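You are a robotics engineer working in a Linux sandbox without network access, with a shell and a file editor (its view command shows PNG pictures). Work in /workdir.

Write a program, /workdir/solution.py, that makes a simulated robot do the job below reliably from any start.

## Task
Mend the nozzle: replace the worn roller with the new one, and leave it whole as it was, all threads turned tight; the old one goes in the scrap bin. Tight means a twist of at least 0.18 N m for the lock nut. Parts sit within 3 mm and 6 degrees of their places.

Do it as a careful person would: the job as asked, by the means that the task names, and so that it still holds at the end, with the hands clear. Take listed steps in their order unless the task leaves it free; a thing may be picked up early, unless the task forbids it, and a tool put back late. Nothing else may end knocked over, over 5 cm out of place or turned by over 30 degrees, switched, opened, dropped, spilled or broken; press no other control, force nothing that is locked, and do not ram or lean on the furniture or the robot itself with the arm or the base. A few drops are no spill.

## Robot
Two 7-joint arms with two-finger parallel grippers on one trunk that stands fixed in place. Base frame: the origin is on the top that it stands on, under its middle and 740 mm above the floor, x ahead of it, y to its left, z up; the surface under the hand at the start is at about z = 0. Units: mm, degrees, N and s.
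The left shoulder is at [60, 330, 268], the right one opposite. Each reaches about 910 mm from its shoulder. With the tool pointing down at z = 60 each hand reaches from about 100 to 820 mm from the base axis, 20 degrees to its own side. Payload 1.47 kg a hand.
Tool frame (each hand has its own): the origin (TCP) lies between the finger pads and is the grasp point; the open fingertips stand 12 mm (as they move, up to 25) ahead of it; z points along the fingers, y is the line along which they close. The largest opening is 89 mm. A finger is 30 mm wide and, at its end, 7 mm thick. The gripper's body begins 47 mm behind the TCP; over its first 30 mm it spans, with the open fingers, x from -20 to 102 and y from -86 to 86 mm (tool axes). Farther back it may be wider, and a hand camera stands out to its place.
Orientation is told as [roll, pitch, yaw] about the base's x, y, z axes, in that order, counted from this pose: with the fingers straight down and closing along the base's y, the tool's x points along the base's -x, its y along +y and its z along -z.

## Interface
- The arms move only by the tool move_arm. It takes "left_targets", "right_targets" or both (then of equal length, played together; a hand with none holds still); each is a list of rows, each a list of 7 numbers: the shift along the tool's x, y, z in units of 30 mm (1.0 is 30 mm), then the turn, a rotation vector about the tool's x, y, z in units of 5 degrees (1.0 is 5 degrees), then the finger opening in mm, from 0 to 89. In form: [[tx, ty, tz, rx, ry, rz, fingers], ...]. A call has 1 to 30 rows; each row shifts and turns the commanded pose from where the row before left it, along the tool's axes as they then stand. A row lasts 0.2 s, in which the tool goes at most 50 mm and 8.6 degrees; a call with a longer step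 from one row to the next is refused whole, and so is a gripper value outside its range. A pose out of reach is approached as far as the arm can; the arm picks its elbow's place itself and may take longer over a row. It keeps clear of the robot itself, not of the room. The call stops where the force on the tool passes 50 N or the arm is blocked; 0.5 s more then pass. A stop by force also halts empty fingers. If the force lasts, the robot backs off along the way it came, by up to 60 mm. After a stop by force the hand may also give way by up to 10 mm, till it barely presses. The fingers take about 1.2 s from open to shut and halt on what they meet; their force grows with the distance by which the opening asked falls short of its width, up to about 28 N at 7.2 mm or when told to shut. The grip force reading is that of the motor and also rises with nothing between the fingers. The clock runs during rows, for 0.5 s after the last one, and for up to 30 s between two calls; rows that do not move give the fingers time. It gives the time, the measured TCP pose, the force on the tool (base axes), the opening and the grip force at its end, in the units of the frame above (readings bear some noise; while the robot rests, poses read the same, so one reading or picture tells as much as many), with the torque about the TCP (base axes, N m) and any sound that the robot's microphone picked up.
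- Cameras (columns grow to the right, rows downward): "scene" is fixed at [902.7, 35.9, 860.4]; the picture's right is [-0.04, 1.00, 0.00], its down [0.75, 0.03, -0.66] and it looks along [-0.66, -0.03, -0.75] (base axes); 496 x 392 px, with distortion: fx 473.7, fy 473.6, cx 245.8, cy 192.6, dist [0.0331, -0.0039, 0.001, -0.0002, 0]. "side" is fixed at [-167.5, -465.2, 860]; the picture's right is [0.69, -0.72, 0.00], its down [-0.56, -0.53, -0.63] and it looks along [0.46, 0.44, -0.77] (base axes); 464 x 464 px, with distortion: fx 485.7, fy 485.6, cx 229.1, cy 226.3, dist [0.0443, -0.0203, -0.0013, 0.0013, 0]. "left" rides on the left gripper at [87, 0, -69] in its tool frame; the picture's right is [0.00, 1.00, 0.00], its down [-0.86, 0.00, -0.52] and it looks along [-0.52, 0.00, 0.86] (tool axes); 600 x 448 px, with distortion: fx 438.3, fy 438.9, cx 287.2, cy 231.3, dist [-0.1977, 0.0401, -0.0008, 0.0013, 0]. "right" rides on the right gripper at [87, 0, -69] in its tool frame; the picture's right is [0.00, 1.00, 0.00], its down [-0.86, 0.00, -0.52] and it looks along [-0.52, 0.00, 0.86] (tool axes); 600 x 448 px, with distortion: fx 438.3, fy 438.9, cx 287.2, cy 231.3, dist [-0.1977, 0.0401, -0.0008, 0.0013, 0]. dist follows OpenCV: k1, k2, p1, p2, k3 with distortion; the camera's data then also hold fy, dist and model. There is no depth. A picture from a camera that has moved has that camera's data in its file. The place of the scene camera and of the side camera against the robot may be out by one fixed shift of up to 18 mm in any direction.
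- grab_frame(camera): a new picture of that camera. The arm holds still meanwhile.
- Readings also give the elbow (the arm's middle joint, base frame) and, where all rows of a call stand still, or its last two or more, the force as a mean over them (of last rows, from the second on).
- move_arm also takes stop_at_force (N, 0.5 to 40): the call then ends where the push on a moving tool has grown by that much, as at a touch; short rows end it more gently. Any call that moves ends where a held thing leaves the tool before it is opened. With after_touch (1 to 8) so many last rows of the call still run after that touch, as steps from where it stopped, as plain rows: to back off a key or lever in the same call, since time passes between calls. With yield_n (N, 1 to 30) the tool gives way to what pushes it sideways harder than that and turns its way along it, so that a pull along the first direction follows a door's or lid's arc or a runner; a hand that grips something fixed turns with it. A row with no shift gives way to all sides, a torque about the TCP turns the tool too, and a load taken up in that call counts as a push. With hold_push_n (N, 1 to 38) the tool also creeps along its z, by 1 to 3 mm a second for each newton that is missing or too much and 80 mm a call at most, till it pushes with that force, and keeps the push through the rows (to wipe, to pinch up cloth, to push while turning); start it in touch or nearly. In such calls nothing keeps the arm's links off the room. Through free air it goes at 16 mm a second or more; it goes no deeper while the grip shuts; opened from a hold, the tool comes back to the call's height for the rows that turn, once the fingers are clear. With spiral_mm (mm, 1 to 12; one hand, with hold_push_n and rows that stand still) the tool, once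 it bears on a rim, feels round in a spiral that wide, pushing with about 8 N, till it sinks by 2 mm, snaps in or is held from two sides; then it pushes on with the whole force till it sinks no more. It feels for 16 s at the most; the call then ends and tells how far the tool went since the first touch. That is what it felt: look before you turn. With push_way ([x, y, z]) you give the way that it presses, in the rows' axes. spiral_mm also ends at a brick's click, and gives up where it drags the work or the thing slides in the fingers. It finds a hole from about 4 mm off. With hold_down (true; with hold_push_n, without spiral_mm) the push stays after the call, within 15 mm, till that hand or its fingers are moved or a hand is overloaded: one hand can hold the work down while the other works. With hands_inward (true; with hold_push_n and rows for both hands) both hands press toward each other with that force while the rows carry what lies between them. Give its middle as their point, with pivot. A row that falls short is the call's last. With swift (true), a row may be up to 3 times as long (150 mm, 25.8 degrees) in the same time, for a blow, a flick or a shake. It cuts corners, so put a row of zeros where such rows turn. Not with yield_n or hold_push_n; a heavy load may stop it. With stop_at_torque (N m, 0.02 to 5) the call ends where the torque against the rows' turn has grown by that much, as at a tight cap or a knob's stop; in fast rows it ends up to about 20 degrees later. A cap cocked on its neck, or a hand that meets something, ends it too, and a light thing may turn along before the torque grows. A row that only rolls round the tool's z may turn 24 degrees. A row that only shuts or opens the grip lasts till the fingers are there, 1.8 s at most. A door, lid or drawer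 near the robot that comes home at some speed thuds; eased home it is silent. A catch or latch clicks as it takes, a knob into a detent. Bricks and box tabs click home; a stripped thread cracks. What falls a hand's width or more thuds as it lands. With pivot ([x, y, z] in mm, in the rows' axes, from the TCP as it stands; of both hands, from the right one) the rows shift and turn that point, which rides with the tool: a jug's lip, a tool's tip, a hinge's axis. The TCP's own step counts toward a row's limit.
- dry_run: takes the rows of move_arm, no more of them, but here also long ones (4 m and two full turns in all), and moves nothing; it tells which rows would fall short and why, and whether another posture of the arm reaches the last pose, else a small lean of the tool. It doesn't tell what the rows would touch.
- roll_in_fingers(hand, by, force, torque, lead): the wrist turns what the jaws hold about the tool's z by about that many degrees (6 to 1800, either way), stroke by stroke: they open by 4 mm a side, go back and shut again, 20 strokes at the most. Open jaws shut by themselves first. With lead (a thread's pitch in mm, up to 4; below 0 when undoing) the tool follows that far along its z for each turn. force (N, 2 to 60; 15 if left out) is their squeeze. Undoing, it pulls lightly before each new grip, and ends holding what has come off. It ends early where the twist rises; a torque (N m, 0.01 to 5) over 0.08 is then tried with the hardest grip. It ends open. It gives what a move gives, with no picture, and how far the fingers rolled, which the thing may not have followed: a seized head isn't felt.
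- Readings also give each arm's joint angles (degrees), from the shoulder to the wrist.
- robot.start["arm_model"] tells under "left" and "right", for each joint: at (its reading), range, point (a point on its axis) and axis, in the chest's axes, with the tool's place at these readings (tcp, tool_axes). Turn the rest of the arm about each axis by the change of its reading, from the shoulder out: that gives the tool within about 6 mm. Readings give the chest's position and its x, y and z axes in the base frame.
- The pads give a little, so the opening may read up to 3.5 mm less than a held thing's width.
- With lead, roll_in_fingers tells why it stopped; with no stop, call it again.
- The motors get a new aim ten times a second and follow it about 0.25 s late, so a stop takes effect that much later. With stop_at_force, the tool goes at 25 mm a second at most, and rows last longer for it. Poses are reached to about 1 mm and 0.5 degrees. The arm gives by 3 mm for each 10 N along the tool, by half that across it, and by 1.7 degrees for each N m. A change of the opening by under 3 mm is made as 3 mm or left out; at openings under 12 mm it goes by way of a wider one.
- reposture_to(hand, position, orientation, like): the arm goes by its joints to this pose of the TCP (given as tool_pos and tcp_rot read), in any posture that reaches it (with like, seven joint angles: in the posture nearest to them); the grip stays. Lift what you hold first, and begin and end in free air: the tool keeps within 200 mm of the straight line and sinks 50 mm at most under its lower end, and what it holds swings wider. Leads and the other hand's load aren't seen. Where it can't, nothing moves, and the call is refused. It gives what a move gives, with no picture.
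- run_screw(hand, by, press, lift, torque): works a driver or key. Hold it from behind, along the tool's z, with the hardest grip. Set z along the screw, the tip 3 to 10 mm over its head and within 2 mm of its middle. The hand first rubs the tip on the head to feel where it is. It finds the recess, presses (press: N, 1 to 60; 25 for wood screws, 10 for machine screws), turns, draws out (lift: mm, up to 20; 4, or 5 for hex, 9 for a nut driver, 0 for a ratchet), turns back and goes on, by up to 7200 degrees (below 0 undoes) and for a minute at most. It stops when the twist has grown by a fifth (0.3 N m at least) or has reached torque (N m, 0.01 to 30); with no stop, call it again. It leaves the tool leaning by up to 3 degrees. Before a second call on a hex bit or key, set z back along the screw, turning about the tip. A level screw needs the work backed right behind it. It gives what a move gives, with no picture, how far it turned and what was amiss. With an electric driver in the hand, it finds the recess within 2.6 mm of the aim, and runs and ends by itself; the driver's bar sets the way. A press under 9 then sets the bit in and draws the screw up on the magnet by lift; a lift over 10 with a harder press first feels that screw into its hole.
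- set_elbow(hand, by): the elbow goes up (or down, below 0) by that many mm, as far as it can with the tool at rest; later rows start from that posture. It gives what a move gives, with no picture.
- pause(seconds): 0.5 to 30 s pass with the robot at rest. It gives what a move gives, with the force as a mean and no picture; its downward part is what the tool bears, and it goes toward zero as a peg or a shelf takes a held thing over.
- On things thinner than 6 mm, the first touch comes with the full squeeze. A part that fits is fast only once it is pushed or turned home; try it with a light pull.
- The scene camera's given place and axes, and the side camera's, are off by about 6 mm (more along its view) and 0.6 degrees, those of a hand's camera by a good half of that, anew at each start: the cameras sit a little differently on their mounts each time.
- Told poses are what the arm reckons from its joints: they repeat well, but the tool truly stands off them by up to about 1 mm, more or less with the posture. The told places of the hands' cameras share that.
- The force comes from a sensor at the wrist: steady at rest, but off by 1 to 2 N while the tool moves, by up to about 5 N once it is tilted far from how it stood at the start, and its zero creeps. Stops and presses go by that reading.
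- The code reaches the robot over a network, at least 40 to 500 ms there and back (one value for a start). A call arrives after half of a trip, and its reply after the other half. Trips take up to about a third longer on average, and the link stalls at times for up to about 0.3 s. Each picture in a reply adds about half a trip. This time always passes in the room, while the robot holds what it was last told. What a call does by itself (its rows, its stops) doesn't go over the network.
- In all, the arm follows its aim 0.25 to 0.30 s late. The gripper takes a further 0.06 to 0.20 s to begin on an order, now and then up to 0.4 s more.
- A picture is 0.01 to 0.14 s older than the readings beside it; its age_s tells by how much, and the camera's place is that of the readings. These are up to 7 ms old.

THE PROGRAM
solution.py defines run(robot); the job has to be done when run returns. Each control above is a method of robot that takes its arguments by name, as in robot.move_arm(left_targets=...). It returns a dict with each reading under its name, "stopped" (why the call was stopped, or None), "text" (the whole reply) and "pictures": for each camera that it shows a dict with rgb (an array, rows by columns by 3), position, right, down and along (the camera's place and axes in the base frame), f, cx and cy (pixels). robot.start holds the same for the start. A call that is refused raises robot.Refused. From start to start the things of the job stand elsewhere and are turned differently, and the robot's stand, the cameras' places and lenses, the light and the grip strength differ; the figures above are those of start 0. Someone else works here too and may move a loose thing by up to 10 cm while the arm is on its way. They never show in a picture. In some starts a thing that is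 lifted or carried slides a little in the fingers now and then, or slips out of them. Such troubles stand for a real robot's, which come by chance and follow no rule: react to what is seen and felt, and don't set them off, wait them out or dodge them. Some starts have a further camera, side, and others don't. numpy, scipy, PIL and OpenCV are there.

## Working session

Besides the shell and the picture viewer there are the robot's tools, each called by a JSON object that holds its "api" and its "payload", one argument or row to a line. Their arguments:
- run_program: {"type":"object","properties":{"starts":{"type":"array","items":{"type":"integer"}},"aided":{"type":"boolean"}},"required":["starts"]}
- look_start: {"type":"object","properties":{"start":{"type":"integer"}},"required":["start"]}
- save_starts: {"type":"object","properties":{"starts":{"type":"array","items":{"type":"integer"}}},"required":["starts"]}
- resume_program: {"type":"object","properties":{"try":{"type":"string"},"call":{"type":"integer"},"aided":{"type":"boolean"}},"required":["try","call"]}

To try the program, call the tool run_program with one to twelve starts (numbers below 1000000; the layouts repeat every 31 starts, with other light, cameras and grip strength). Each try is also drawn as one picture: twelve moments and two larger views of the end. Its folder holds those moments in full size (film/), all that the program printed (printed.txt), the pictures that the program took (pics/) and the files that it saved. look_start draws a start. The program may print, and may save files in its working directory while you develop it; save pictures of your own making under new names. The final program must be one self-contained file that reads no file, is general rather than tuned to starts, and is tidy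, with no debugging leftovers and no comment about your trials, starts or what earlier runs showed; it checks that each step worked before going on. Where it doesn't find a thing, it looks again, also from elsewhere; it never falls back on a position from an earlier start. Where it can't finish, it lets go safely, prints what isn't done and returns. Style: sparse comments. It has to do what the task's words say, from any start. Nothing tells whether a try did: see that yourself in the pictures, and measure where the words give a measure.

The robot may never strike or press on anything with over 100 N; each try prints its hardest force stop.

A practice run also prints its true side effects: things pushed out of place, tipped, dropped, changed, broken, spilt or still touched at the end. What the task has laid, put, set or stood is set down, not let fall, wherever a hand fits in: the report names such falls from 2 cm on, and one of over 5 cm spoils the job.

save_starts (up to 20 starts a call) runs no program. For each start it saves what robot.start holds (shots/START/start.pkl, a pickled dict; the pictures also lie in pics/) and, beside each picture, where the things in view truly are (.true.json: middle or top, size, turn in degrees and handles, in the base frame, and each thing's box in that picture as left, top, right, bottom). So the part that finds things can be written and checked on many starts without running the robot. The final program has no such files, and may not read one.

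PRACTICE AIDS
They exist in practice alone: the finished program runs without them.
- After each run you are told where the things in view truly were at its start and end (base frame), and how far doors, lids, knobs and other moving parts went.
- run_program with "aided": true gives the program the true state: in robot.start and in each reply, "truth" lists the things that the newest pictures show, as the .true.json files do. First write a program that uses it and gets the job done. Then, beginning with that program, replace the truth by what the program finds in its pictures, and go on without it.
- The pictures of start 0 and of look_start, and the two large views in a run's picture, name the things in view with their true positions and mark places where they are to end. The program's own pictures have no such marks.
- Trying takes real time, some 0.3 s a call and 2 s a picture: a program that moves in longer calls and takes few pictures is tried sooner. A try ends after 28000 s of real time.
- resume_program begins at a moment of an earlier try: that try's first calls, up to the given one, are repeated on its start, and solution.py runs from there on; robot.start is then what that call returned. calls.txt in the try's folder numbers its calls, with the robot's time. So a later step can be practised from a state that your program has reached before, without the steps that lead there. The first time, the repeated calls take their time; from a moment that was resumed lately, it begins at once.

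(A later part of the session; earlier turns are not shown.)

```bash
cd /workdir; cat tools/show.sh tools/show2.sh; tools/show.sh 032_start20 200 | tail -50
```

```text
#!/bin/bash
grep -v "^cal\|^elbow\|^pull\|^hover" /workdir/runs/$1/log.txt | sed 's/lock nut/nut/g; s/stopped in row.*//' | cut -c1-${2:-190}
#!/bin/bash
grep -v "^cal\|^elbow\|^pull\|^hover\|^leaflet\|^unwind\|^== " /workdir/runs/$1/log.txt | sed 's/ F [-0-9 .]* T [-0-9 .]* w/ w/; s/lock nut/nut/g; s/stopped in row.*//; s/Setback: //; s/\.0\b//g' | cut -c1-${2:-140}
!! Setback: the fingers can't get at the sole plate.
loc sole plate <188.7 -127.9 -33.6 / -0.1 -0 -0.3> 1
shell <350 -131.1 0 / 0 0 -0.1> 1
pick sole plate [r t707 p 189.3 -127.9 39.4 F 0 -1 0 T 0.09 0.06 0.02 w23.7] 30.94
!! Setback: the fingers can't get at the sole plate.
loc sole plate <188.9 -127.8 -33.5 / 0 -0 -0.3> 1
shell <349.7 -131.2 0 / 0 0 -0.2> 1
pick sole plate [r t732 p 189.1 -128.2 39.3 F 0 -0 0 T 0.04 0.07 0.02 w22.7] 30.99
!! Setback: the fingers can't get at the sole plate.
loc sole plate <188.8 -127.8 -33.4 / -0.1 -0 -0.3> 1
shell <349.9 -131.2 0 / 0 0 -0.1> 1
pick sole plate [r t756 p 189 -127.4 39.5 F 0 -1 0 T 0.11 0.05 0.01 w23.0] 31.14
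!! Setback: the fingers can't get at the sole plate.
loc sole plate <189.2 -127.7 -33.1 / 0.1 -0 -0.3> 1
shell <350.1 -131.1 -0 / 0 0 -0.1> 1
pick sole plate [r t781 p 188.7 -128.1 39.4 F 0 -0 -0 T 0.08 0.06 0.02 w22.4] 31.4
!! Setback: the fingers can't get at the sole plate.
loc sole plate <188.7 -127.7 -33.7 / 0.1 -0 -0.3> 1
shell <350 -131.2 0 / 0 0 -0.1> 1
pick sole plate [r t806 p 188.8 -127.5 39.4 F 1 -1 0 T 0.08 0.11 0.02 w22.7] 30.82
!! Setback: the fingers can't get at the sole plate.
loc sole plate <188.9 -127.7 -33.6 / 0 -0 -0.3> 1
shell <349.8 -131.1 -0 / 0 -0 -0.1> 1
pick sole plate [r t830 p 189.1 -126.9 39.5 F 1 -0 0 T 0.05 0.14 0.02 w23.0] 30.87
!! Setback: the fingers can't get at the sole plate.
loc sole plate <188.9 -127.8 -33.3 / -0 -0 -0.3> 1
shell <349.8 -130.9 -0 / 0 0 -0.1> 1
pick sole plate [r t855 p 189.3 -127.9 39.7 F 1 -1 -0 T 0.08 0.11 0.02 w23.0] 31.16
!! Setback: the fingers can't get at the sole plate.
loc sole plate <189 -127.8 -33.9 / -0 -0 -0.3> 1
shell <349.7 -131 0 / 0 0 -0.1> 1
pick sole plate [r t880 p 189.8 -127.5 39.6 F 1 -1 -0 T 0.08 0.08 0.02 w23.0] 30.55
!! Setback: the fingers can't get at the sole plate.
loc sole plate <188.7 -127.7 -33.5 / -0 -0 -0.3> 1
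shell <350.1 -130.9 -0 / 0 -0 -0.1> 1
pick sole plate [r t905 p 189.4 -127.8 39.6 F 1 -0 0 T 0.06 0.09 0.01 w22.7] 31.03
!! Setback: the fingers can't get at the sole plate.
loc sole plate <189 -127.8 -33.8 / -0.1 -0 -0.3> 1
shell <349.8 -131.3 0 / 0 0 -0.1> 1
pick sole plate [r t929 p 189 -128 39.3 F 0 -0 0 T 0.06 0.06 0.02 w22.7] 30.65
!! Setback: the fingers can't get at the sole plate.
loc sole plate <188.7 -127.7 -33.6 / 0.1 -0 -0.3> 1
shell <349.6 -131.3 0 / 0 0 -0> 1
pick sole plate [r t953 p 189.2 -127.3 39.6 F 0 -1 -0 T 0.09 0.03 0.01 w22.7] 30.88
!! Setback: the fingers can't get at the sole plate.
loc sole plate <188.9 -127.8 -33.8 / 0 -0 -0.3> 1
shell <349.7 -130.9 0 / 0 0 -0.1> 1
pick sole plate [r t978 p 188.8 -127.4 39.4 F 0 -1 0 T 0.1 0.04 0.02 w23.0] 30.67
!! Setback: the fingers can't get at the sole plate.
!! Not done: putting back the sole plate, tightening the right nut, tightening the left nut.
```

```bash
cd /workdir; ls runs/032_start20; grep -n -i "force" runs/032_start20/calls.txt | grep -i "50\|stop" | head -20; diff /tmp/src_028/job.py src/job.py | head -150
```

```text
calls.txt
film
film.png
log.txt
pics
printed.txt
solution.py
state_102.pkl
state_173.pkl
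state_193.pkl
state_228.pkl
state_275.pkl
state_33.pkl
20c20
<     def __init__(self, name, find, shape, boxes, room, widths=None, stands=0.0, distance=280, pace=30):
---
>     def __init__(self, name, find, shape, boxes, room, widths=None, stands=0.0, distance=280, pace=30, tug=10):
22c22
<         self.widths, self.stands, self.distance, self.pace = widths, stands, distance, pace
---
>         self.widths, self.stands, self.distance, self.pace, self.tug = widths, stands, distance, pace, tug
65c65
< def stray_nut_grip(slant, yaw=0, pitch=-18, clearance=0.7):
---
> def stray_nut_grip(slant, yaw=0, pitch=-18, clearance=0.7, aside=0):
68c68
<     tool = pose(yaw=yaw, pitch=pitch) @ pose(offset, 0, 21) @ DOWN
---
>     tool = pose(yaw=yaw, pitch=pitch) @ pose(offset + aside, 0, 21) @ DOWN
78c78
<         self.leaflet, self.blocked, self.failed_grips = [], [], []
---
>         self.leaflet, self.blocked, self.reserved, self.failed_grips = [], [], [], []
84c84
<                           (-44, 44, -38, 38), (15, 28), NUT_STANDS, pace=14) for _ in range(2)]
---
>                           (-44, 44, -38, 38), (15, 28), NUT_STANDS, pace=14, tug=3.5) for _ in range(2)]
118,122c118,124
<     def spots(self, hand, part):
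<         """Free patches of table for the part, each with a penalty for being far off or not seen to be bare."""
<         taken = self.obstacles(part) + self.blocked + [(other.footing, (*other.room, 99)) for other in self.others(part)]
<         free = np.all([covers(where, box, CELLS) > 0 for where, box in taken], axis=0)
<         doubt = np.where(free, 6.0 * ~self.bare, 1e6).reshape(CELL_ROWS, -1)
---
>     def spots(self, part):
>         """Free patches of table, each with a penalty for being far off, not seen to be bare or needed otherwise."""
>         def cells(boxes):
>             return np.any([covers(where, box, CELLS) <= 0 for where, box in boxes], axis=0)
> 
>         needed = [(other.footing, (*other.room, 99)) for other in self.others(part)] + self.reserved
>         doubt = (6.0 * ~self.bare + 12 * cells(needed) + 1e6 * cells(self.obstacles(part) + self.blocked)).reshape(CELL_ROWS, -1)
132,133c134,135
<                 spots += [(spot, cost.min() / 40)] * bool(cost.min() < 1e5 and hand.stretch(spot) < REACH)
<                 cost[np.linalg.norm(CELLS - cell, axis=1) < 60] = 1e6
---
>                 spots += [(spot, cost.min() / 40)] * bool(cost.min() < 1e6)
>                 cost[np.linalg.norm(CELLS - cell, axis=1) < 60] = 1e7
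196,200c198,203
<                 guesses = [pose(*(crossing(views, places) - place[:3, 3])) @ place for place in (*places, before)]
<                 fits = [fit(views, part.shape, guess, FREE if part in self.nuts else LEVEL) for guess in guesses]
<                 place, score = max(fits, key=lambda f: f[1] + 0.1 * (lean(inv(before) @ f[0]) < 20))
<                 if part in self.nuts and place[2, 3] < 16 and not 30 < lean(place) < 150:
<                     place, score = settled_nut(views, place)
---
>                 middle = crossing(views, places)
>                 if part in self.nuts:
>                     place, score = fit_nut(views, middle)
>                 else:
>                     guesses = [pose(*(middle - place[:3, 3])) @ place for place in (*places, before)]
>                     place, score = max((fit(views, part.shape, guess, LEVEL) for guess in guesses), key=lambda f: f[1])
247a251
>         self.reserved = [(self.plate_berth()[1], (*self.plate.room, 99))]
270a275,279
>     def grip_cost(self, hand, part, tool, opening, margin=8.0):
>         """Grows with the lack of room, and with the failed tries that were like this one."""
>         failures = sum(apart(tool, old) < 15 and np.linalg.norm(turn_of(inv(old) @ tool)) < 17 for old in self.failed_grips)
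>         return self.cost(hand, tool, opening, part, margin) + 15 * failures
> 
272,273c281
<         """Of (grip, penalty) pairs, the grip that leaves the hand most room."""
<         return min(grips, key=lambda g: self.cost(hand, part.place @ g[0], opening, part) + g[1])[0]
---
>         return min(grips, key=lambda g: self.grip_cost(hand, part, part.place @ g[0], opening) + g[1])[0]
286a295
>         self.failed_grips.append(part.place @ grip)
289c298,299
<         hand.move(goal, step=3, stop_at_force=4)
---
>         if hand.move(goal, step=3, stop_at_force=4):
>             hand.move(raised(hand.aim, 0.7))
293a304
>         self.failed_grips.clear()
342c353
<                     for spot, far in self.spots(hand, part) for goal, penalty in self.ways_down(hand, spot)]
---
>                     for spot, far in self.spots(part) for goal, penalty in self.ways_down(hand, spot)]
441,442c452,454
<         tilts = ((-18, 0 if slant else 7), (0, 4), (20, 6), (55, 12))
<         for (yaw, turn), (pitch, penalty), clearance in itertools.product(yaws, tilts, [0.7] if on_table else [1, 4, 7]):
---
>         styles = [(0 if slant else 7, -18), (4, 0), (6, 20)]
>         styles += [(12, 55)] if on_table else [(4 + high, 0, high, aside) for high in (2, 9, 13) for aside in (-9, 0, 14)]
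>         for (yaw, turn), (penalty, *style) in itertools.product(yaws, styles):
444c456,474
<             yield place, stray_nut_grip(slant, turn, pitch, clearance), penalty + 4 * bool(turn) + clearance / 3
---
>             yield place, stray_nut_grip(slant, turn, *style), penalty + 4 * bool(turn)
> 
>     def drag(self, nut):
>         """Presses lightly on a hemmed-in nut with the shut fingertips, and draws it toward more room."""
>         hand, middle = self.hand_for(nut.place), pose(*nut.place[:3, 3])
>         rim = [(13 * math.cos(angle), 13 * math.sin(angle), -4) for angle in np.arange(0, 6.3, 0.5)]
>         ways = [middle @ pose(yaw=yaw) @ pose(x=20) @ pose(yaw=-yaw) for yaw in range(0, 360, 20)]
>         way = max(ways, key=lambda way: sum(min(self.gap(apply(way, np.multiply(rim, share)), nut), 6) for share in (0, 1)))
>         top = 25 + nut_height(180 - lean(nut.place))
>         tools = [middle @ pose(yaw=yaw) @ pose(4, 0, top) @ DOWN for yaw in range(0, 360, 15)]
>         tool = min(tools, key=lambda tool: self.grip_cost(hand, nut, tool, 0))
>         self.failed_grips.append(tool)
>         hand.travel(raised(tool, 30), opening=0)
>         hand.move(raised(tool, 5), raised(tool, -6), step=2, stop_at_force=2)
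>         hand.move(raised(hand.aim, -1.2), rest=2)
>         log("press", tool @ DOWN, way, hand)  #D
>         hand.move(way @ inv(middle) @ hand.aim, step=2, stop_at_force=8)
>         log("drag", hand)  #D
>         hand.move(raised(hand.aim, 30), step=10)
448c478
<         def cost(hand, place, grip, penalty):
---
>         def cost(hand, opening, place, grip, penalty):
450,451c480
<             failures = sum(apart(tool, old) < 15 and np.linalg.norm(turn_of(inv(old) @ tool)) < 17 for old in self.failed_grips)
<             return self.cost(hand, tool, 36, nut, 12) + penalty + 15 * failures + hand.stretch(tool) / 100
---
>             return self.grip_cost(hand, nut, tool, opening, 12) + penalty + hand.stretch(tool) / 100 - opening / 2
455,457c484,488
<         ways = [(hand, *way) for way in self.stray_grips(nut) for hand in self.hands.values()]
<         hand, nut.place, grip, _ = min(ways, key=lambda way: cost(*way))
<         log("fetch", lean(nut.place), nut.place @ grip @ DOWN, cost(hand, nut.place, grip, 0))  #D
---
>         if len(self.failed_grips) % 3 == 2:
>             return self.drag(nut)
>         ways = [(hand, opening, *way) for way in self.stray_grips(nut) for hand in self.hands.values() for opening in (30, 36)]
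>         hand, opening, nut.place, grip, _ = min(ways, key=lambda way: cost(*way))
>         log("fetch", lean(nut.place), nut.place @ grip @ DOWN, opening, cost(hand, opening, nut.place, grip, 0))  #D
460,462c491
<         self.failed_grips.append(nut.place @ grip)
<         self.pick(hand, nut, grip, 36, short=7)
<         self.failed_grips.clear()
---
>         self.pick(hand, nut, grip, opening, short=8)
469,470c498,505
<         if self.locate(nut)[2, 3] < 25:
<             return True
---
>         came_off = not self.on_stud(nut, side)
>         try:
>             if self.locate(nut)[2, 3] < 25:
>                 return True
>         except Setback:
>             if came_off:  # it may lie behind a roller, and is sought again when it is needed
>                 return True
>             raise
495c530
```

```bash
cd /workdir; for s in 20 15 21 22 24 25 29 30 7 23 26 28; do echo "== $s"; grep "^pick sole\|^plate\|^spiral\|^park sole" runs/032_start$s/log.txt | head -7 | cut -c1-130; done
```

```text
== 20
pick sole plate [r t428 p 350.5 -128.7 65 F 0 -0 0 T 0.03 0 0.02 w18.2] 64.98
park sole plate 0.09 [r t443 p 190.5 -127.2 31.1 F -1 -2 3 T 0.51 -0.03 0.05 w14.1 STOP] <190 -128 -34 / 0 0 0> 6.8 0.22 (39.6 -18
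pick sole plate [r t657 p 189.7 -128 39.6 F 1 -0 0 T 0.07 0.07 0.02 w23.0] 30.31
pick sole plate [r t682 p 188.8 -127.4 39.7 F 0 -0 0 T 0.01 0.04 0.02 w22.7] 31.53
pick sole plate [r t707 p 189.3 -127.9 39.4 F 0 -1 0 T 0.09 0.06 0.02 w23.7] 30.94
pick sole plate [r t732 p 189.1 -128.2 39.3 F 0 -0 0 T 0.04 0.07 0.02 w22.7] 30.99
pick sole plate [r t756 p 189 -127.4 39.5 F 0 -1 0 T 0.11 0.05 0.01 w23.0] 31.14
== 15
pick sole plate [l t406 p 351.3 69.5 65 F -0 -0 0 T 0.01 -0.1 0 w18.4] 64.18
park sole plate -0.21 [l t420 p 190.1 66.9 30.8 F -1 0 1 T -0.15 -0.14 -0.02 w13.9 STOP] <190 68 -34 / 0 0 0> 3.72 0.14 (108.9 -10
pick sole plate [l t584 p 189.4 66 39.3 F -1 0 0 T -0.02 -0.1 0 w22.8] 31.07
pick sole plate [l t609 p 189.6 66.7 39.3 F -0 -0 0 T 0.02 -0.08 0 w23.1] 30.92
pick sole plate [l t632 p 189.7 66.9 39.5 F -0 0 0 T -0.01 -0.1 0 w22.8] 30.8
pick sole plate [l t658 p 189.1 66.7 39.3 F -1 0 0 T -0.02 -0.12 0 w22.8] 30.85
pick sole plate [l t683 p 189 70.3 38.6 F -0 1 0 T -0.06 -0.07 0 w23.1] 30.42
== 21
pick sole plate [r t398 p 351 -28.6 65.2 F -0 0 0 T 0 -0.01 0.01 w17.6] 64.48
park sole plate -0.62 [r t412 p 190.1 -26.8 30.7 F 0 0 -1 T 0 -0.05 -0.01 w14.1 STOP] <190 -28 -34 / 0 0 0> 4.94 0.32 (-0.3 -2.9 6
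pick sole plate [r t568 p 188.6 -26 39.4 F -0 0 0 T -0.01 -0.01 0 w22.9] 30.33
pick sole plate [r t591 p 188.1 -26 39.2 F -0 0 0 T -0.05 -0.01 0 w22.5] 31.11
pick sole plate [r t615 p 188.5 -26.2 39.5 F -0 0 0 T -0.06 -0.01 -0.01 w22.9] 32.03
pick sole plate [r t638 p 188.8 -26.6 39.2 F -0 0 0 T -0.05 -0.01 -0.01 w23.1] 31.68
pick sole plate [r t662 p 189 -26.7 39.3 F -0 0 0 T -0.03 -0.01 -0.01 w23.1] 31.24
== 22
pick sole plate [r t427 p 349.5 -80 63.9 F 0 -0 -0 T 0.03 0.02 0 w18.0] 64.01
park sole plate -0.89 [r t441 p 190.6 -79.6 30.3 F -0 -1 1 T -0.3 0.03 -0.01 w14.1 STOP] <190 -80 -34 / 0 0 0> 5.24 0 (9.8 -15.2 6
pick sole plate [r t644 p 189.8 -80.1 39.2 F -0 -0 -0 T 0.06 0.01 0.01 w22.8] 30.95
pick sole plate [r t669 p 189.5 -79.6 39.1 F -0 -1 -0 T 0.09 -0.02 0.01 w23.1] 31.17
pick sole plate [r t690 p 189.5 -80.9 39.2 F -0 -0 -0 T 0.05 0 0 w22.5] 29.53
pick sole plate [r t715 p 189.6 -80.5 39.2 F -0 -0 -0 T 0.05 -0.03 0 w22.5] 30.37
pick sole plate [r t736 p 189.8 -81.7 38.5 F -0 -0 0 T 0.03 -0.04 0.01 w23.1] 30.43
== 24
pick sole plate [r t421 p 348.9 -29.3 65.2 F -0 0 0 T -0.01 -0.07 0 w18.4] 64.8
park sole plate 0.11 [r t435 p 190.5 -27.4 31.9 F 0 -0 -1 T 0.03 -0.06 0 w14.0 STOP] <190 -28 -34 / 0 0 0> 5.25 0.22 (44.3 -1.5 22
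pick sole plate [r t654 p 189.7 -27.5 39.5 F -0 0 0 T 0.01 -0.02 -0.01 w23.2] 31.21
pick sole plate [r t688 p 188.6 -27.6 39.3 F -0 0 0 T -0.02 -0.04 -0.01 w22.8] 31.3
pick sole plate [r t714 p 190 -28.1 39.4 F -0 0 0 T -0.01 -0.05 0 w23.2] 31.23
pick sole plate [r t749 p 189.3 -27.3 39.4 F -0 0 0 T 0.01 -0.06 0 w23.2] 31.67
pick sole plate [r t775 p 189.6 -27.5 39.5 F -0 0 1 T 0.01 -0.06 0 w23.2] 31.68
== 25
pick sole plate [r t370 p 350.8 -31.4 64.3 F -1 -0 0 T 0.07 -0.09 0 w18.0] 64.5
park sole plate 0.5 [r t384 p 186.5 -92.3 30.7 F -0 -0 -1 T 0.03 -0.08 -0.01 w14.0 STOP] <186 -92 -34 / 0 0 0> 4.07 0.36 (11.5 -18
pick sole plate [r t546 p 185.8 -90.9 39.4 F -0 -0 -0 T 0.04 -0.03 -0.01 w23.2] 30.89
pick sole plate [r t573 p 185.3 -91.2 38.7 F -0 -0 0 T 0.03 -0.07 -0.01 w23.2] 31.03
pick sole plate [r t595 p 185.5 -92 39.4 F -0 -0 0 T 0.05 -0.06 0 w22.8] 31.07
pick sole plate [r t619 p 186.1 -91.1 30.8 F -0 -0 0 T 0.04 -0.08 -0.01 w23.2] 30.26
plate 17.67 [r t632 p 351.2 -30.4 82.7 F 0 -0 -1 T 0.03 -0.16 -0.08 w14.0 STOP]
== 29
pick sole plate [r t405 p 352 -28.7 64.4 F -0 0 -0 T 0.01 -0.05 0 w18.1] 64.63
park sole plate 0.64 [r t419 p 190.1 -27.9 30.9 F -0 0 -1 T 0 -0.12 0 w14.0 STOP] <190 -28 -34 / 0 0 0> 4.06 0 (-9.4 -4.7 78.5 157
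pick sole plate [r t589 p 190.5 -28.7 30.8 F -0 0 0 T 0 -0.04 0.01 w22.7] 30.32
plate 0.02 [r t604 p 354.2 -31.1 65 F -0 -0 0 T 0.12 -0.08 0.02 w14.0 STOP]
spiral -0.23 [l t656 p 350.9 -101.5 75.3 F 0 1 6 T 0 0.08 0.04 w25.1 STOP]
spiral -0.08 [l t942 p 353.3 51.7 75.1 F 0 1 6 T -0.03 0.17 0.04 w25.1 STOP]
== 30
pick sole plate [l t405 p 351.6 68.9 64.5 F 0 0 0 T -0.04 0.06 0 w17.7] 64.62
park sole plate 0.22 [l t419 p 189.6 67.1 30.7 F 0 0 -1 T -0.02 0.01 0 w14.1 STOP] <190 68 -34 / 0 0 0> 4.73 0.1 (96.7 -8.4 -36.1 
pick sole plate [l t608 p 188.6 68.6 31.1 F 0 0 -0 T 0.01 0.03 0.01 w22.8] 30.6
pick sole plate [l t637 p 187.9 69.3 38.8 F 0 0 -0 T 0 0.03 0 w22.8] 29.97
pick sole plate [l t662 p 188.4 69.8 38.7 F 0 0 -0 T 0.02 0.03 0 w23.2] 29.9
pick sole plate [l t684 p 188.4 68.4 38.5 F 0 0 -0 T -0.01 0.03 0 w22.8] 30.52
pick sole plate [l t709 p 188.3 69 38.6 F 0 0 -0 T -0.02 0 0 w23.2] 30.69
== 7
pick sole plate [l t415 p 351.3 70.4 65.1 F 0 1 -0 T -0.15 0.01 -0.02 w17.6] 64.51
park sole plate 1.01 [l t428 p 190.2 70.9 32.1 F 0 1 -1 T -0.17 0.02 -0.01 w13.9 STOP] <190 72 -34 / 0 0 0> 4.54 0.3 (71.9 -8.2 -9
pick sole plate [l t579 p 189.9 71.9 30.7 F -0 1 -0 T -0.19 -0.02 -0.01 w23.2] 30.4
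pick sole plate [l t606 p 176.3 24.1 38.7 F -0 1 -0 T -0.2 -0.03 -0.02 w22.8] 30.33
pick sole plate [l t627 p 177.3 25.1 32.3 F -0 1 0 T -0.21 -0.02 -0.02 w22.8] 31.59
pick sole plate [l t653 p 178.8 25.3 38.7 F -0 1 -0 T -0.2 -0.05 -0.02 w22.8] 30.8
pick sole plate [l t675 p 179.1 25.6 32.9 F -0 1 -0 T -0.16 0 -0.03 w22.8] 32.12
== 23
pick sole plate [l t374 p 352.1 18.1 64.5 F -0 -0 0 T 0.02 -0.04 -0.01 w17.6] 64.51
park sole plate 0.11 [l t388 p 186.5 -40.7 30.6 F -0 0 0 T 0.15 0.08 -0.05 w14.0 STOP] <186 -40 -34 / 0 0 0> 4.46 0 (62.9 8.4 7.9 
pick sole plate [l t560 p 185.9 -42.2 39.4 F 0 -0 0 T 0.02 -0.01 -0.01 w22.4] 32
pick sole plate [l t598 p 185.1 -40.5 39.4 F -0 -0 0 T 0.02 -0.04 -0.02 w23.2] 30.7
pick sole plate [l t637 p 185.5 -40.9 39.4 F -0 0 0 T 0.01 -0.03 -0.01 w22.7] 30.89
pick sole plate [l t676 p 184.9 -39.4 39.2 F -0 0 0 T 0.01 -0.03 -0.02 w23.5] 31.03
pick sole plate [l t717 p 185.2 -39.8 39.3 F 0 -0 0 T 0.02 -0.03 -0.02 w22.7] 30.77
== 26
pick sole plate [l t402 p 352.6 18.2 64.8 F -0 0 0 T -0.08 -0.04 -0.01 w18.5] 64.46
pick sole plate [l t763 p 195.1 41.5 39.7 F -0 1 1 T -0.14 -0.03 -0.01 w22.9] 30.31
pick sole plate [l t787 p 195.3 41.4 39 F 0 1 1 T -0.1 0.01 0 w23.1] 30.5
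pick sole plate [l t812 p 195.5 41 39.5 F -0 1 1 T -0.13 -0.01 -0.01 w22.9] 30.77
pick sole plate [l t836 p 195.1 41.2 39.6 F 0 1 1 T -0.13 0 -0.01 w22.9] 29.98
pick sole plate [l t862 p 195.3 41.2 39.6 F -0 1 0 T -0.15 -0.03 -0.01 w23.1] 30.49
pick sole plate [l t886 p 195 41.3 39.4 F -0 1 1 T -0.14 -0.02 -0.01 w22.4] 29.97
== 28
pick sole plate [r t427 p 351.7 -30.3 64.8 F -0 1 0 T -0.09 -0.04 0 w17.6] 64.64
park sole plate 0.14 [r t442 p 190.2 -75.7 30.7 F -1 -0 1 T 0.18 0.03 0.07 w14.0 STOP] <190 -76 -34 / 0 0 0> 8.64 0.2 (51.1 -8.7 1
pick sole plate [r t623 p 189.5 -76 39.4 F -0 0 0 T 0 -0.08 0 w22.4] 30.36
pick sole plate [r t650 p 189.4 -76.1 39.1 F 0 0 -0 T -0.06 0.03 0 w23.2] 30.31
pick sole plate [r t675 p 189.7 -75.9 39.5 F -0 0 -0 T 0 -0.05 -0.01 w22.8] 29.66
pick sole plate [r t702 p 189 -75.4 39.4 F -0 0 0 T -0.02 -0.06 -0.01 w23.2] 29.26
pick sole plate [r t727 p 189.2 -75.3 39.4 F -0 0 -0 T -0.01 -0.02 0 w22.8] 30.23
```

```bash
cd /workdir; grep -n "^PLATE_Z\|PLATE_Z *,\|PLATE_Z =" src/parts.py | head -3; sed -n 1,60p src/parts.py; for s in 7 30; do echo "=== $s"; tools/show2.sh 032_start$s 150 | sed -n '/^down/,$p' | head -60; done
```

```text
6:STUD_Y, STUD_TOP, DECK_Z, SHELF_Z, RIM_Z, PLATE_Z = 76.0, 47.5, 34.0, 37.0, 52.0, 55.0
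20:    return np.vstack([STRIPS, brinks(camera, -87.9, -48.2, -102, 102, PLATE_Z, -LIGHT, hollow=True)])


# ---------------------------------------------------------------- the parts
# Nozzle and plate share a frame: origin on the table under the tab, x toward the neck, y along the roller.

STUD_Y, STUD_TOP, DECK_Z, SHELF_Z, RIM_Z, PLATE_Z = 76.0, 47.5, 34.0, 37.0, 52.0, 55.0
WHEEL, BOSS = (12.5, -5.5, 5.5), (6.1, -12.1, -5.5)
NUT_STANDS, NUT_SEATED, NUT_LOOSE = 12.1, 49.1, 55.0
SEAT = pose(-68.0, 0, 36.0)
DRUM_RADIUS, DRUM_HALF, ROLLER_HALF, TUFT_RADIUS, TUFT_TWIST = 19.0, 99.5, 115.5, 21.3, 1.385
BIN_X, BIN_Y, BIN_Z, BIN_FLOOR = 70.0, 145.0, 70.0, 8.0
ALONG_Y = pose(roll=-90)
FLAT, LEVEL, FREE = (4, 4, 0.01, 0.01, 0.01, 3), (8, 8, 8, 6, 0.01, 6), (8, 8, 8, 6, 6, 6)

STRIPS = np.vstack([rectangle(-41.9, -31, y, y + 65, PLATE_Z + 0.3, RED) for y in (-95.1, 30.1)])
HOLES = np.vstack([arc((0, y, SHELF_Z), 3.8, (0, y, SHELF_Z), -LIGHT) for y in (-STUD_Y, STUD_Y)])


def plate_shape(camera):
    return np.vstack([STRIPS, brinks(camera, -87.9, -48.2, -102, 102, PLATE_Z, -LIGHT, hollow=True)])


def held_plate_shape(camera):
    return np.vstack([STRIPS, HOLES])


def shell_shape(camera):
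    edges = brinks(camera, -106.5, -29.7, -124, 124, RIM_Z, -BLUE)
    return edges[edges[:, 0] < -30]


def stud_shape(camera):
    return cylinder(camera, 2.9, SHELF_Z - 0.5, STUD_TOP, -BLUE, 1.5)


def bin_shape(camera):
    return brinks(camera, -BIN_X, BIN_X, -BIN_Y, BIN_Y, BIN_Z, RED)


def nut_shape(camera):
    edges = [beside(cylinder(camera, *one, BLUE, 2.5), camera, *other) for one, other in ((WHEEL, BOSS), (BOSS, WHEEL))]
    if abs(camera[2]) > 0.5 * np.linalg.norm(camera):
        face = np.array([0, 0, WHEEL[2] if camera[2] > 0 else BOSS[1]])
        edges.append(arc(face, 3.1, face, -BLUE))
    return np.vstack(edges)


def drum_shape(camera, colour=BLUE):
    edges = cylinder(apply(inv(ALONG_Y), camera), DRUM_RADIUS, -DRUM_HALF, DRUM_HALF, colour, faces=False)
    edges[:, :9] = apply(ALONG_Y, edges[:, :9].reshape(-1, 3)).reshape(-1, 9)
    return edges


def worn_shape(camera):
    return drum_shape(camera, TAN)


def nut_height(slant):
    """How high the wheel's middle is when the nut touches the table at that slant."""
    sine, cosine = math.sin(math.radians(slant)), math.cos(math.radians(slant))
=== 7
down [r t546 p 283.1 100.7 70.9 w39.6]
loc new roller <284.8 70.1 37.6 / 0.2 0 0.2> 0.71
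loc sole plate <189.6 71.8 -34.1 / 0.2 0 0.1> 1
shell <351.9 71.2 -0 / 0 -0 0.4> 1
pick sole plate [l t579 p 189.9 71.9 30.7 w23.2] 30.4
!! the fingers missed the sole plate.
loc sole plate <176.6 25 -34.2 / 0.8 0 0> 0.98
shell <351.4 71.2 -0 / 0 -0 0.4> 1
pick sole plate [l t606 p 176.3 24.1 38.7 w22.8] 30.33
!! the fingers can't get at the sole plate.
loc sole plate <176.9 25.1 -32.9 / -0 -0 0.3> 1
shell <351.6 71.4 -0 / 0 -0 0.4> 1
pick sole plate [l t627 p 177.3 25.1 32.3 w22.8] 31.59
slip [l t631 p 177.3 24.9 63.8 w0 STOP] 
!! the sole plate slipped out of the fingers.
loc sole plate <178.5 26.1 -33.7 / 0.9 0 -0.1> 1
shell <351.7 71.1 -0 / 0 -0 0.3> 1
pick sole plate [l t653 p 178.8 25.3 38.7 w22.8] 30.8
!! the fingers can't get at the sole plate.
loc sole plate <179 26.2 -32.4 / -0.2 0 0.2> 1
shell <351.7 71 -0 / 0 -0 0.4> 1
pick sole plate [l t675 p 179.1 25.6 32.9 w22.8] 32.12
held sole plate <-0.1 -1.3 -1.2 / -0.2 0 -0> 0.85
plate -1.28 [l t688 p 353.1 70 63.8 w13.9 STOP]
loc sole plate <352.3 69.8 -0 / 0.1 -0 0.4> 1
loc nut <408.2 -179.3 11.9 / 0 0 0> 0.93
pick nut [r t714 p 408.3 -174.2 32.5 w35.5] 31.93
held nut <0.8 0.2 -0.2 / 0 0.4 0> 0.32
held nut <1.9 0.1 -1.2 / 0 -4.7 0> 0.26
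held nut <-0.9 0.2 1.5 / 0 5.5 -0> 0.26
held nut <1.3 0.1 -0.8 / -0 -19.7 0> 0.1
held nut <-1.4 0.1 2.7 / 0 13.7 -0> 0.18
!! the nut doesn't sit right in the fingers.
park nut -0.27 [r t737 p 409.2 -175.1 32.2 w25.9 STOP] <408 -180 12.1 / 0 0 -105> 0.11 0.41 (50 7.5 -25.1 147 7.8 26.6 -56.9)
loc nut <407.7 -179.7 11.9 / 0 -0 0> 0.96
pick nut [r t756 p 407.5 -174.7 32.5 w36] 31.94
held nut <0.9 0.2 -0.1 / 0 1.1 0> 0.31
held nut <2 0.1 -1.4 / 0 -5.9 -0> 0.19
held nut <-0.9 0.2 1.7 / 0 5.6 0> 0.33
held nut <0.7 0 -0.6 / 0 -19.7 -0.1> 0.08
held nut <-1.3 0.1 2.8 / 0 13.1 0.1> 0.22
!! the nut doesn't sit right in the fingers.
park nut 0.04 [r t779 p 409 -175.1 32.8 w25.2 STOP] <408 -180 12.1 / 0 0 -105> 0.11 0.32 (52.2 7.5 -27.2 147.1 7.1 26.5 -56.2)
loc nut <408.2 -180.2 12 / 0 0 0> 0.97
pick nut [r t798 p 407.9 -174.4 32.5 w36] 32.01
held nut <-0.1 0.2 1 / -0 0.7 -0> 0.43
stud (0.8 0.5) 0.98
set 4.9 [r t812 p 354 -0.3 80.4 w25.9 STOP]
spiral -0.34 [r t822 p 351.1 -0.1 75.1 w25.9 STOP]
twists 4 -0.02 (1.4 -0 2.2 2.4 -0.6 1.1)
twists 9 -0.01 (0.8 -0.3 0.5 1.5 -1.2 -1.1)
twists 11 -0.13 (24.6 33.8)
loc nut <351.4 -5.5 49 / -1.1 -0.5 0.5> 0.97
loc nut <381.2 259.7 12.2 / 0 -0 0> 0.88
pick nut [l t1006 p 378.3 263.3 33 w35.5] 32.23
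held nut <1.2 0.2 -0.1 / -0 0.7 -0> 0.42
stud (-0.7 0.4) 1
set 0.03 [l t1017 p 350.6 150.4 75.7 w25.2 STOP]
twists 11 0 (13.8 14.6 12.8 22.8 31.7)
loc nut <350.5 147.5 48.7 / -0.8 0.4 -0> 0.96
=== 30
down [r t573 p 283.8 144.6 71.7 w39.5]
loc new roller <282.9 69.4 37 / 0.2 -0 0.1> 0.75
loc sole plate <189.1 68.8 -33.9 / 0.3 0 0.4> 1
shell <350.2 70.3 -0 / 0 -0 0.2> 1
pick sole plate [l t608 p 188.6 68.6 31.1 w22.8] 30.6
slip [l t611 p 189.1 68.3 53.9 w0 STOP] 
!! the sole plate slipped out of the fingers.
loc sole plate <188.1 70 -34.5 / 0.4 0 0.5> 1
shell <350.1 70.1 -0 / 0 -0 0.2> 1
pick sole plate [l t637 p 187.9 69.3 38.8 w22.8] 29.97
!! the fingers can't get at the sole plate.
loc sole plate <188.1 70.2 -34.6 / 0.7 0 0.3> 0.99
shell <350.3 70.5 -0 / 0 -0 0.2> 1
pick sole plate [l t662 p 188.4 69.8 38.7 w23.2] 29.9
!! the fingers can't get at the sole plate.
loc sole plate <188.5 69.8 -34 / 0.1 -0 0.5> 1
shell <350.3 70.6 -0 / 0 -0 0.1> 1
pick sole plate [l t684 p 188.4 68.4 38.5 w22.8] 30.52
!! the fingers can't get at the sole plate.
loc sole plate <188.4 70 -33.8 / 0.4 0 0.4> 1
shell <350 70.2 -0 / 0 -0 0.1> 1
pick sole plate [l t709 p 188.3 69 38.6 w23.2] 30.69
!! the fingers can't get at the sole plate.
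loc sole plate <188.4 70 -33.9 / 0.3 0 0.5> 1
shell <350 70.4 -0 / 0 -0 0.2> 0.99
pick sole plate [l t732 p 187.3 69.5 38.9 w23.2] 30.62
!! the fingers can't get at the sole plate.
loc sole plate <188.7 69.3 -32.8 / 0.7 0 0.4> 0.95
shell <350.2 70.3 -0 / 0 -0 0.1> 1
pick sole plate [l t756 p 188.4 70.2 39 w22.8] 31.69
!! the fingers can't get at the sole plate.
loc sole plate <188.6 70.3 -33.2 / 0.7 0 0.4> 1
shell <350.1 70.5 -0 / 0 -0 0.2> 1
pick sole plate [l t779 p 188.6 68.2 38.6 w23.6] 31.25
!! the fingers can't get at the sole plate.
loc sole plate <188.3 70.3 -34.5 / 0.2 -0 0.5> 1
shell <350.1 70.5 -0 / 0 -0 0.1> 1
pick sole plate [l t804 p 187.8 70.4 38.6 w22.8] 30.04
!! the fingers can't get at the sole plate.
loc sole plate <188.5 69.7 -33 / 0.6 0 0.3> 0.98
shell <350.2 70.4 -0 / 0 -0 0.2> 1
pick sole plate [l t825 p 188.2 69.6 31.6 w22.8] 31.52
held sole plate <-0.8 -1.2 0.1 / -0.4 -0.6 -0.1> 0.73
plate 18.73 [l t837 p 351.1 71.8 83.2 w14.1 STOP]
spiral 0.88 [l t841 p 351.9 70.8 65.3 w14.1 STOP]
loc sole plate <351.5 70.7 1 / 0.3 0 -0.1> 1
loc nut <303.7 -103.3 12.1 / -0 -0 0> 0.92
pick nut [r t871 p 303.2 -98.1 32 w36.5] 32.08
held nut <0.5 -0.1 -0.9 / 0 -0.5 -0> 0.61
stud (-0.5 -1) 1
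set -0.22 [r t883 p 351.8 -1.7 74.8 w25.3 STOP]
twists 11 -0.04 (18.9 24 16.2 22.1 29.4)
loc nut <351.8 -6.7 49 / -1.4 -0.5 0.9> 0.93
loc nut <384.5 256.4 12.1 / 0 0 0> 0.85
pick nut [l t1050 p 382 261 32.4 w35.1] 32.14
held nut <1.4 0.3 -1.5 / -0 -0.9 0> 0.54
stud (-0.2 0.7) 1
set 0.04 [l t1061 p 351.5 152.3 75.4 w25.3 STOP]
twists 11 -0.04 (13.4 23.3 19.5 30.5)
loc nut <350.7 147.8 49.5 / -0.5 1.3 -0.6> 0.94
```

```bash
cd /workdir; grep -h "^!!" runs/02[5-9]*/log.txt | sort | uniq -c | sort -rn | head -20; grep -h "^pick sole" runs/02[6-9]*/log.txt | awk '{print}' | sed 's/.*p \([-0-9.]*\) \([-0-9.]*\) \([-0-9.]*\) F.*\] \(.*\)/\1 \3 \4/' | awk '{printf "%s:%.1f ", $1, $2-$3} END {print ""}'; echo; grep -h "^plate\|^spiral" runs/02[6-9]*/log.txt | grep "w1[34]" | awk '{printf "%s %s; ", $1, $2} END {print ""}'; tail -5 runs/032_start20/printed.txt; head -c 1500 runs/032_start20/calls.txt; grep -c . runs/032_start20/calls.txt
```

```text
     33 !! Setback: the fingers can't get at the lock nut.
     28 !! Setback: the lock nut is not to be seen.
     21 !! The nozzle is mended.
     15 !! Setback: there is no room to put the sole plate down.
      8 !! Setback: the sole plate doesn't find its studs.
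      8 !! Setback: the right hand was held up (out of reach).
      8 !! Setback: the lock nut slipped out of the fingers.
      8 !! Setback: the fingers missed the lock nut.
      7 !! Setback: the lock nut has moved.
      6 !! LOST
      4 !! Setback: the sole plate slipped out of the fingers.
      3 !! Setback: the fingers can't get at the sole plate.
      2 !! Setback: the new roller slipped out of the fingers.
      2 !! Setback: the lock nut was held up on its way.
      2 !! Setback: the fingers missed the sole plate.
      1 !! Setback: the worn roller slipped out of the fingers.
      1 !! Setback: the new roller has moved.
      1 !! Setback: the fingers can't get at the new roller.
      1 !! Not done: tightening the right lock nut, tightening the left lock nut.
      1 !! Not done: tightening the left lock nut.
352.1:0.1 200.7:0.9 351.6:0.9 206:1.9 351:0.4 200.8:0.6 349.3:15.0 351.7:0.8 201.5:0.8 352.1:0.7 200.7:0.9 349.2:0.2 201.3:0.0 352.1:0.6 365:15.9 416.5:0.1 351.8:1.0 205.2:1.2 206.5:1.2 352.4:0.8 205.3:1.5 203.9:0.7 351.4:0.2 201.2:0.4 353.4:0.4 105.9:0.3 167.8:3.0 256.6:1.2 350.7:0.4 201.7:0.8 199.4:0.0 350.3:0.8 189.8:0.3 350.2:0.6 189.1:0.6 349.8:0.8 188.3:0.4 351.2:1.5 189.6:1.2 185.9:0.8 185.9:0.2 173.9:0.1 186.1:0.4 186.8:0.8 185:-0.1 185.9:0.4 185.9:0.5 185.2:0.0 351.8:0.6 189.5:0.3 352.4:0.6 189.6:0.5 351:0.3 184.4:15.0 184.4:0.4 352.6:0.6 348.3:0.6 320.8:0.7 350.6:0.3 188.4:0.6 353.5:0.8 189.9:1.0 351.2:0.4 188:0.7 

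plate 17.53; spiral -0.47; plate -0.62; plate 18.27; spiral 0.47; plate 18.25; spiral 0.24; plate 0.25; plate 17.47; spiral -0.59; plate -0.26; plate -0.05; plate -1.17; plate 18; spiral 0.2; plate 17.51; spiral -0.48; plate 18.4; spiral 0.49; plate 18.06; spiral 0.16; plate 18.09; spiral -0.11; plate 17.92; spiral -0.54; plate 21.59; spiral 3.63; plate 3.68; spiral 3.39; plate 17.16; spiral 3.77; plate 14.82; spiral 3.02; plate 10.05; spiral 3.16; plate 17.32; spiral 3.33; plate 21.76; spiral 4.05; plate 21.86; spiral 3.74; plate 17.36; spiral 2.95; plate 17.88; spiral -0.63; plate 16.94; spiral -0.76; plate 17.74; spiral -0.23; plate 0.52; plate -0.25; plate -0.68; plate 18.17; spiral -0.73; 
Setback: the fingers can't get at the sole plate.
Setback: the fingers can't get at the sole plate.
Setback: the fingers can't get at the sole plate.
Setback: the fingers can't get at the sole plate.
Not done: putting back the sole plate, tightening the right lock nut, tightening the left lock nut.
1 1.0 s move_arm
2 6.4 s move_arm
3 8.1 s move_arm
4 13.8 s move_arm
5 14.1 s grab_frame
6 17.2 s move_arm
7 18.4 s move_arm
8 20.1 s move_arm
9 20.4 s grab_frame
10 23.2 s move_arm
11 23.6 s grab_frame
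12 29.1 s move_arm
13 29.4 s grab_frame
14 32.9 s move_arm
15 33.2 s grab_frame
16 36.7 s move_arm
17 37.0 s grab_frame
18 39.2 s move_arm
19 39.5 s grab_frame
20 41.3 s move_arm
21 41.7 s grab_frame
22 45.9 s move_arm
23 49.3 s move_arm
24 49.7 s grab_frame
25 51.7 s set_elbow
26 55.0 s move_arm
27 55.3 s grab_frame
28 58.8 s move_arm
29 59.1 s grab_frame
30 61.3 s move_arm
31 61.7 s grab_frame
32 64.1 s move_arm
33 64.5 s grab_frame
34 67.7 s move_arm
35 68.1 s grab_frame
36 71.2 s move_arm
37 71.6 s grab_frame
38 77.9 s move_arm
39 78.2 s grab_frame
40 83.7 s move_arm
41 85.8 s move_arm
42 88.2 s move_arm
43 92.1 s move_arm
44 93.4 s move_arm
45 95.2 s move_arm
46 97.7 s move_arm
47 101.2 s move_arm
48 102.4 s move_arm
49 104.3 s move_arm
50 106.8 s move_arm
51 110.2 s move_arm
52 111.5 s move_arm
53 113.5 s move_arm
54 116.0 s move_arm
55 119.7 s move_arm
56 121.0 s move_arm
57 122.8 s move_arm
58 125.3 s move_arm
59 128.7 s move_arm
60 130.0 s move_arm
61 131.9 s move_arm
62 135.1 s move_arm
63 139.3 s move_arm
64 140.6 s move_arm
65 142.5 s move_arm
66 144.9 s move_arm
67 148.4 s move_arm
68 149.7 s move_arm
69 151.8 s move_arm
70 155.0 s move_arm
71 158.5 s move_arm
72 159.7 s move_arm
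73 162.3 s move_arm
74 164.8 s move_arm
75 168.3 s move_arm
76 169.6 s move_arm
77 17444
```

```bash
cd /workdir; for s in 22 25 24 26; do echo "=== $s"; grep -B4 -A3 "held up\|sit right\|slipped\|missed\|moved" runs/032_start$s/log.txt | grep -v "^hover" | cut -c1-200 | head -40; done
```

```text
=== 22
== scrapping the worn roller 517.3 call 249
unseen new roller [r t526 p 206.9 -525.5 164.6 F -0 -0 -0 T 0.04 -0.01 0.02 w88.5]
unseen new roller [r t528 p 130.4 -525 165 F -0 -0 0 T 0.02 -0.03 0.01 w88.5]
heldup [r t532 p 137.2 -507.2 148.8 F -0 -0 -0 T 0.05 -0.03 0.02 w88.5] <143.9 -482.7 61.3 / 180 -30 45> (-30.6 -115.5 -50.2 180.9 -54.3 97.8 13.3)
!! Setback: the right hand was held up (out of reach).
unwind [r t532 p 137.2 -507.2 148.8 F -0 -0 -0 T 0.05 -0.03 0.02 w88.5] (-30.6 -115.5 -50.2 180.9 -54.3 97.8 13.3)
unseen new roller [r t540 p 188.3 -532 165.3 F -0 -0 -0 T 0.03 0.01 0.02 w88.5]
unseen new roller [r t546 p 144 -482.1 61.6 F -0 -1 0 T 0.05 0.02 0.03 w88.5]
elbow [r t547 p 144.4 -482.6 125.1 F -0 -1 0 T 0.07 -0.03 0 w88.5] (-206 -233.9 361.1) (-29.7 -75.6 -66.5 167.3 -34.1 80.3 -91.2)
heldup [r t552 p 133.2 -494.9 140.5 F -0 -0 -0 T 0.08 -0.01 0.04 w88.5] <114.4 -512.2 164.7 / -180 -8 -135> (-47.5 -115.9 -61.3 181.1 -50 95.8 -26)
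!! Setback: the right hand was held up (out of reach).
unwind [r t552 p 133.2 -494.9 140.5 F -0 -0 -0 T 0.08 -0.01 0.04 w88.5] (-47.5 -115.9 -61.3 181.1 -50 95.8 -26)
unseen new roller [r t560 p 223.9 -513 165.6 F -0 -0 -0 T 0.01 -0.03 0.02 w88.5]
unseen new roller [r t563 p 148.7 -532 165.3 F -0 0 -0 T 0.01 0 0.01 w88.5]
=== 25
held sole plate <-0.8 -0.9 1.5 / 0.2 -0.6 -0.2> 0.76
plate 17.67 [r t632 p 351.2 -30.4 82.7 F 0 -0 -1 T 0.03 -0.16 -0.08 w14.0 STOP]
spiral -1.13 [r t650 p 352.8 -29.5 63.9 F -1 -0 5 T -0.12 -0.11 -0.75 w14.5]
heldup [r t654 p 346 -28.8 94.9 F -0 -0 -0 T 0.05 -0.06 -0.01 w20.5] <352.6 -29.6 98.9 / -179.6 0 -88.2> (38.3 2.2 8.2 138.7 -0.6 39.2 133.5)
!! Setback: the right hand was held up (out of reach).
unwind [r t656 p 346.8 -28.6 125.2 F -1 -0 -0 T 0.04 -0.12 -0.01 w20.5] (38.2 -1.5 8.3 137 0.2 44.5 132.8)
elbow [r t666 p 283 -66.8 202.7 F -1 -0 -0 T 0.07 -0.11 0.01 w88.5] (-125 -143.8 409) (-34.7 -65.6 65.6 133.5 47.9 90.6 96.4)
loc sole plate <355.1 -29.1 17.8 / 0.2 -8.6 -0.1> 1
=== 24
held worn roller <-0.2 3.1 -0.2 / -3.7 0.1 0.1> 0.37
held worn roller <-0.1 -3.4 -2.2 / -5.6 -0.1 -0.1> 0.34
held worn roller <-0.1 6.5 0.1 / -0.9 0.2 -0> 0.39
held worn roller <-0.1 -6.9 -2 / -7.6 -0.2 -0.3> 0.36
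!! Setback: the worn roller doesn't sit right in the fingers.
park worn roller 1.17 [l t512 p 396 319.6 56.4 F -1 -0 0 T 0.03 -0.07 -0.03 w32.4 STOP] <396 324 20 / 0 0 0> 11.26 7.2 (9.1 -4.6 -4.9 155.1 -14.8 31 -72.6)
loc scrap bin <265.5 295.6 -1.2 / 0 0 -0.1> 1
loc worn roller <396 325.3 19.1 / 0.3 0 -0> 0.58
=== 26
loc sole plate <353.1 18.6 -0 / 0.1 -0 0.2> 1
pick sole plate [l t402 p 352.6 18.2 64.8 F -0 0 0 T -0.08 -0.04 -0.01 w18.5] 64.46
slip [l t408 p 189.3 43.9 107.9 F -0 0 0 T -0.05 -0.01 -0.01 w0.0 STOP] stopped in row 6 (left hand): the held thing left the tool; the commanded pose is now the measured one
!! Setback: the sole plate slipped out of the fingers.
loc sole plate <140.2 61.9 -475.3 / -0.1 -0 175> 0.06
loc sole plate <162 31.5 -127.9 / 3.2 -0 179.8> 0.35
elbow [l t425 p 175.7 98.7 294 F 0 0 -0 T -0.02 0 -0.01 w88.9] (-154 365 472.1) (17.2 -54.8 34.7 140 19.8 88.4 84.1)
--
pick new roller [r t532 p 203.3 -137.7 35.6 F -0 -1 -0 T 0.12 -0.04 0 w51.9] 34.85
grip <4.2 -74.7 17.1 / 165.8 0.1 -90.2>
slip [r t536 p 203.6 -137.6 71.6 F -0 -0 -1 T 0.07 -0.02 0 w4.4 STOP] stopped in row 8 (right hand): the held thing left the tool; the commanded pose is now the measured one
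!! Setback: the new roller slipped out of the fingers.
loc new roller <273.5 -154.8 20 / -1.2 -0 84.5> 0.73
roll -16.18
--
pick new roller [r t600 p 304.9 -434.5 35.5 F -0 0 0 T 0.02 -0.05 0 w51.9] 34.82
grip <0 -29.6 15.8 / 179.9 -0.2 -90>
slip [r t605 p 304.6 -434.6 95 F -0 0 -0 T 0.02 -0.05 -0.01 w23.1 STOP] stopped in row 13 (right hand): the held thing left the tool; the commanded pose is now the measured one
!! Setback: the new roller slipped out of the fingers.
loc new roller <297.3 -410.4 19.7 / 0.9 -0 0.4> 0.76
roll -25.23
elbow [r t613 p 334.1 -422 227.3 F 0 -0 -0 T 0.09 0.01 0 w88.9] (-117.9 -446 476) (25 -53.7 -34.2 153.4 -33 70.9 41.6)
```

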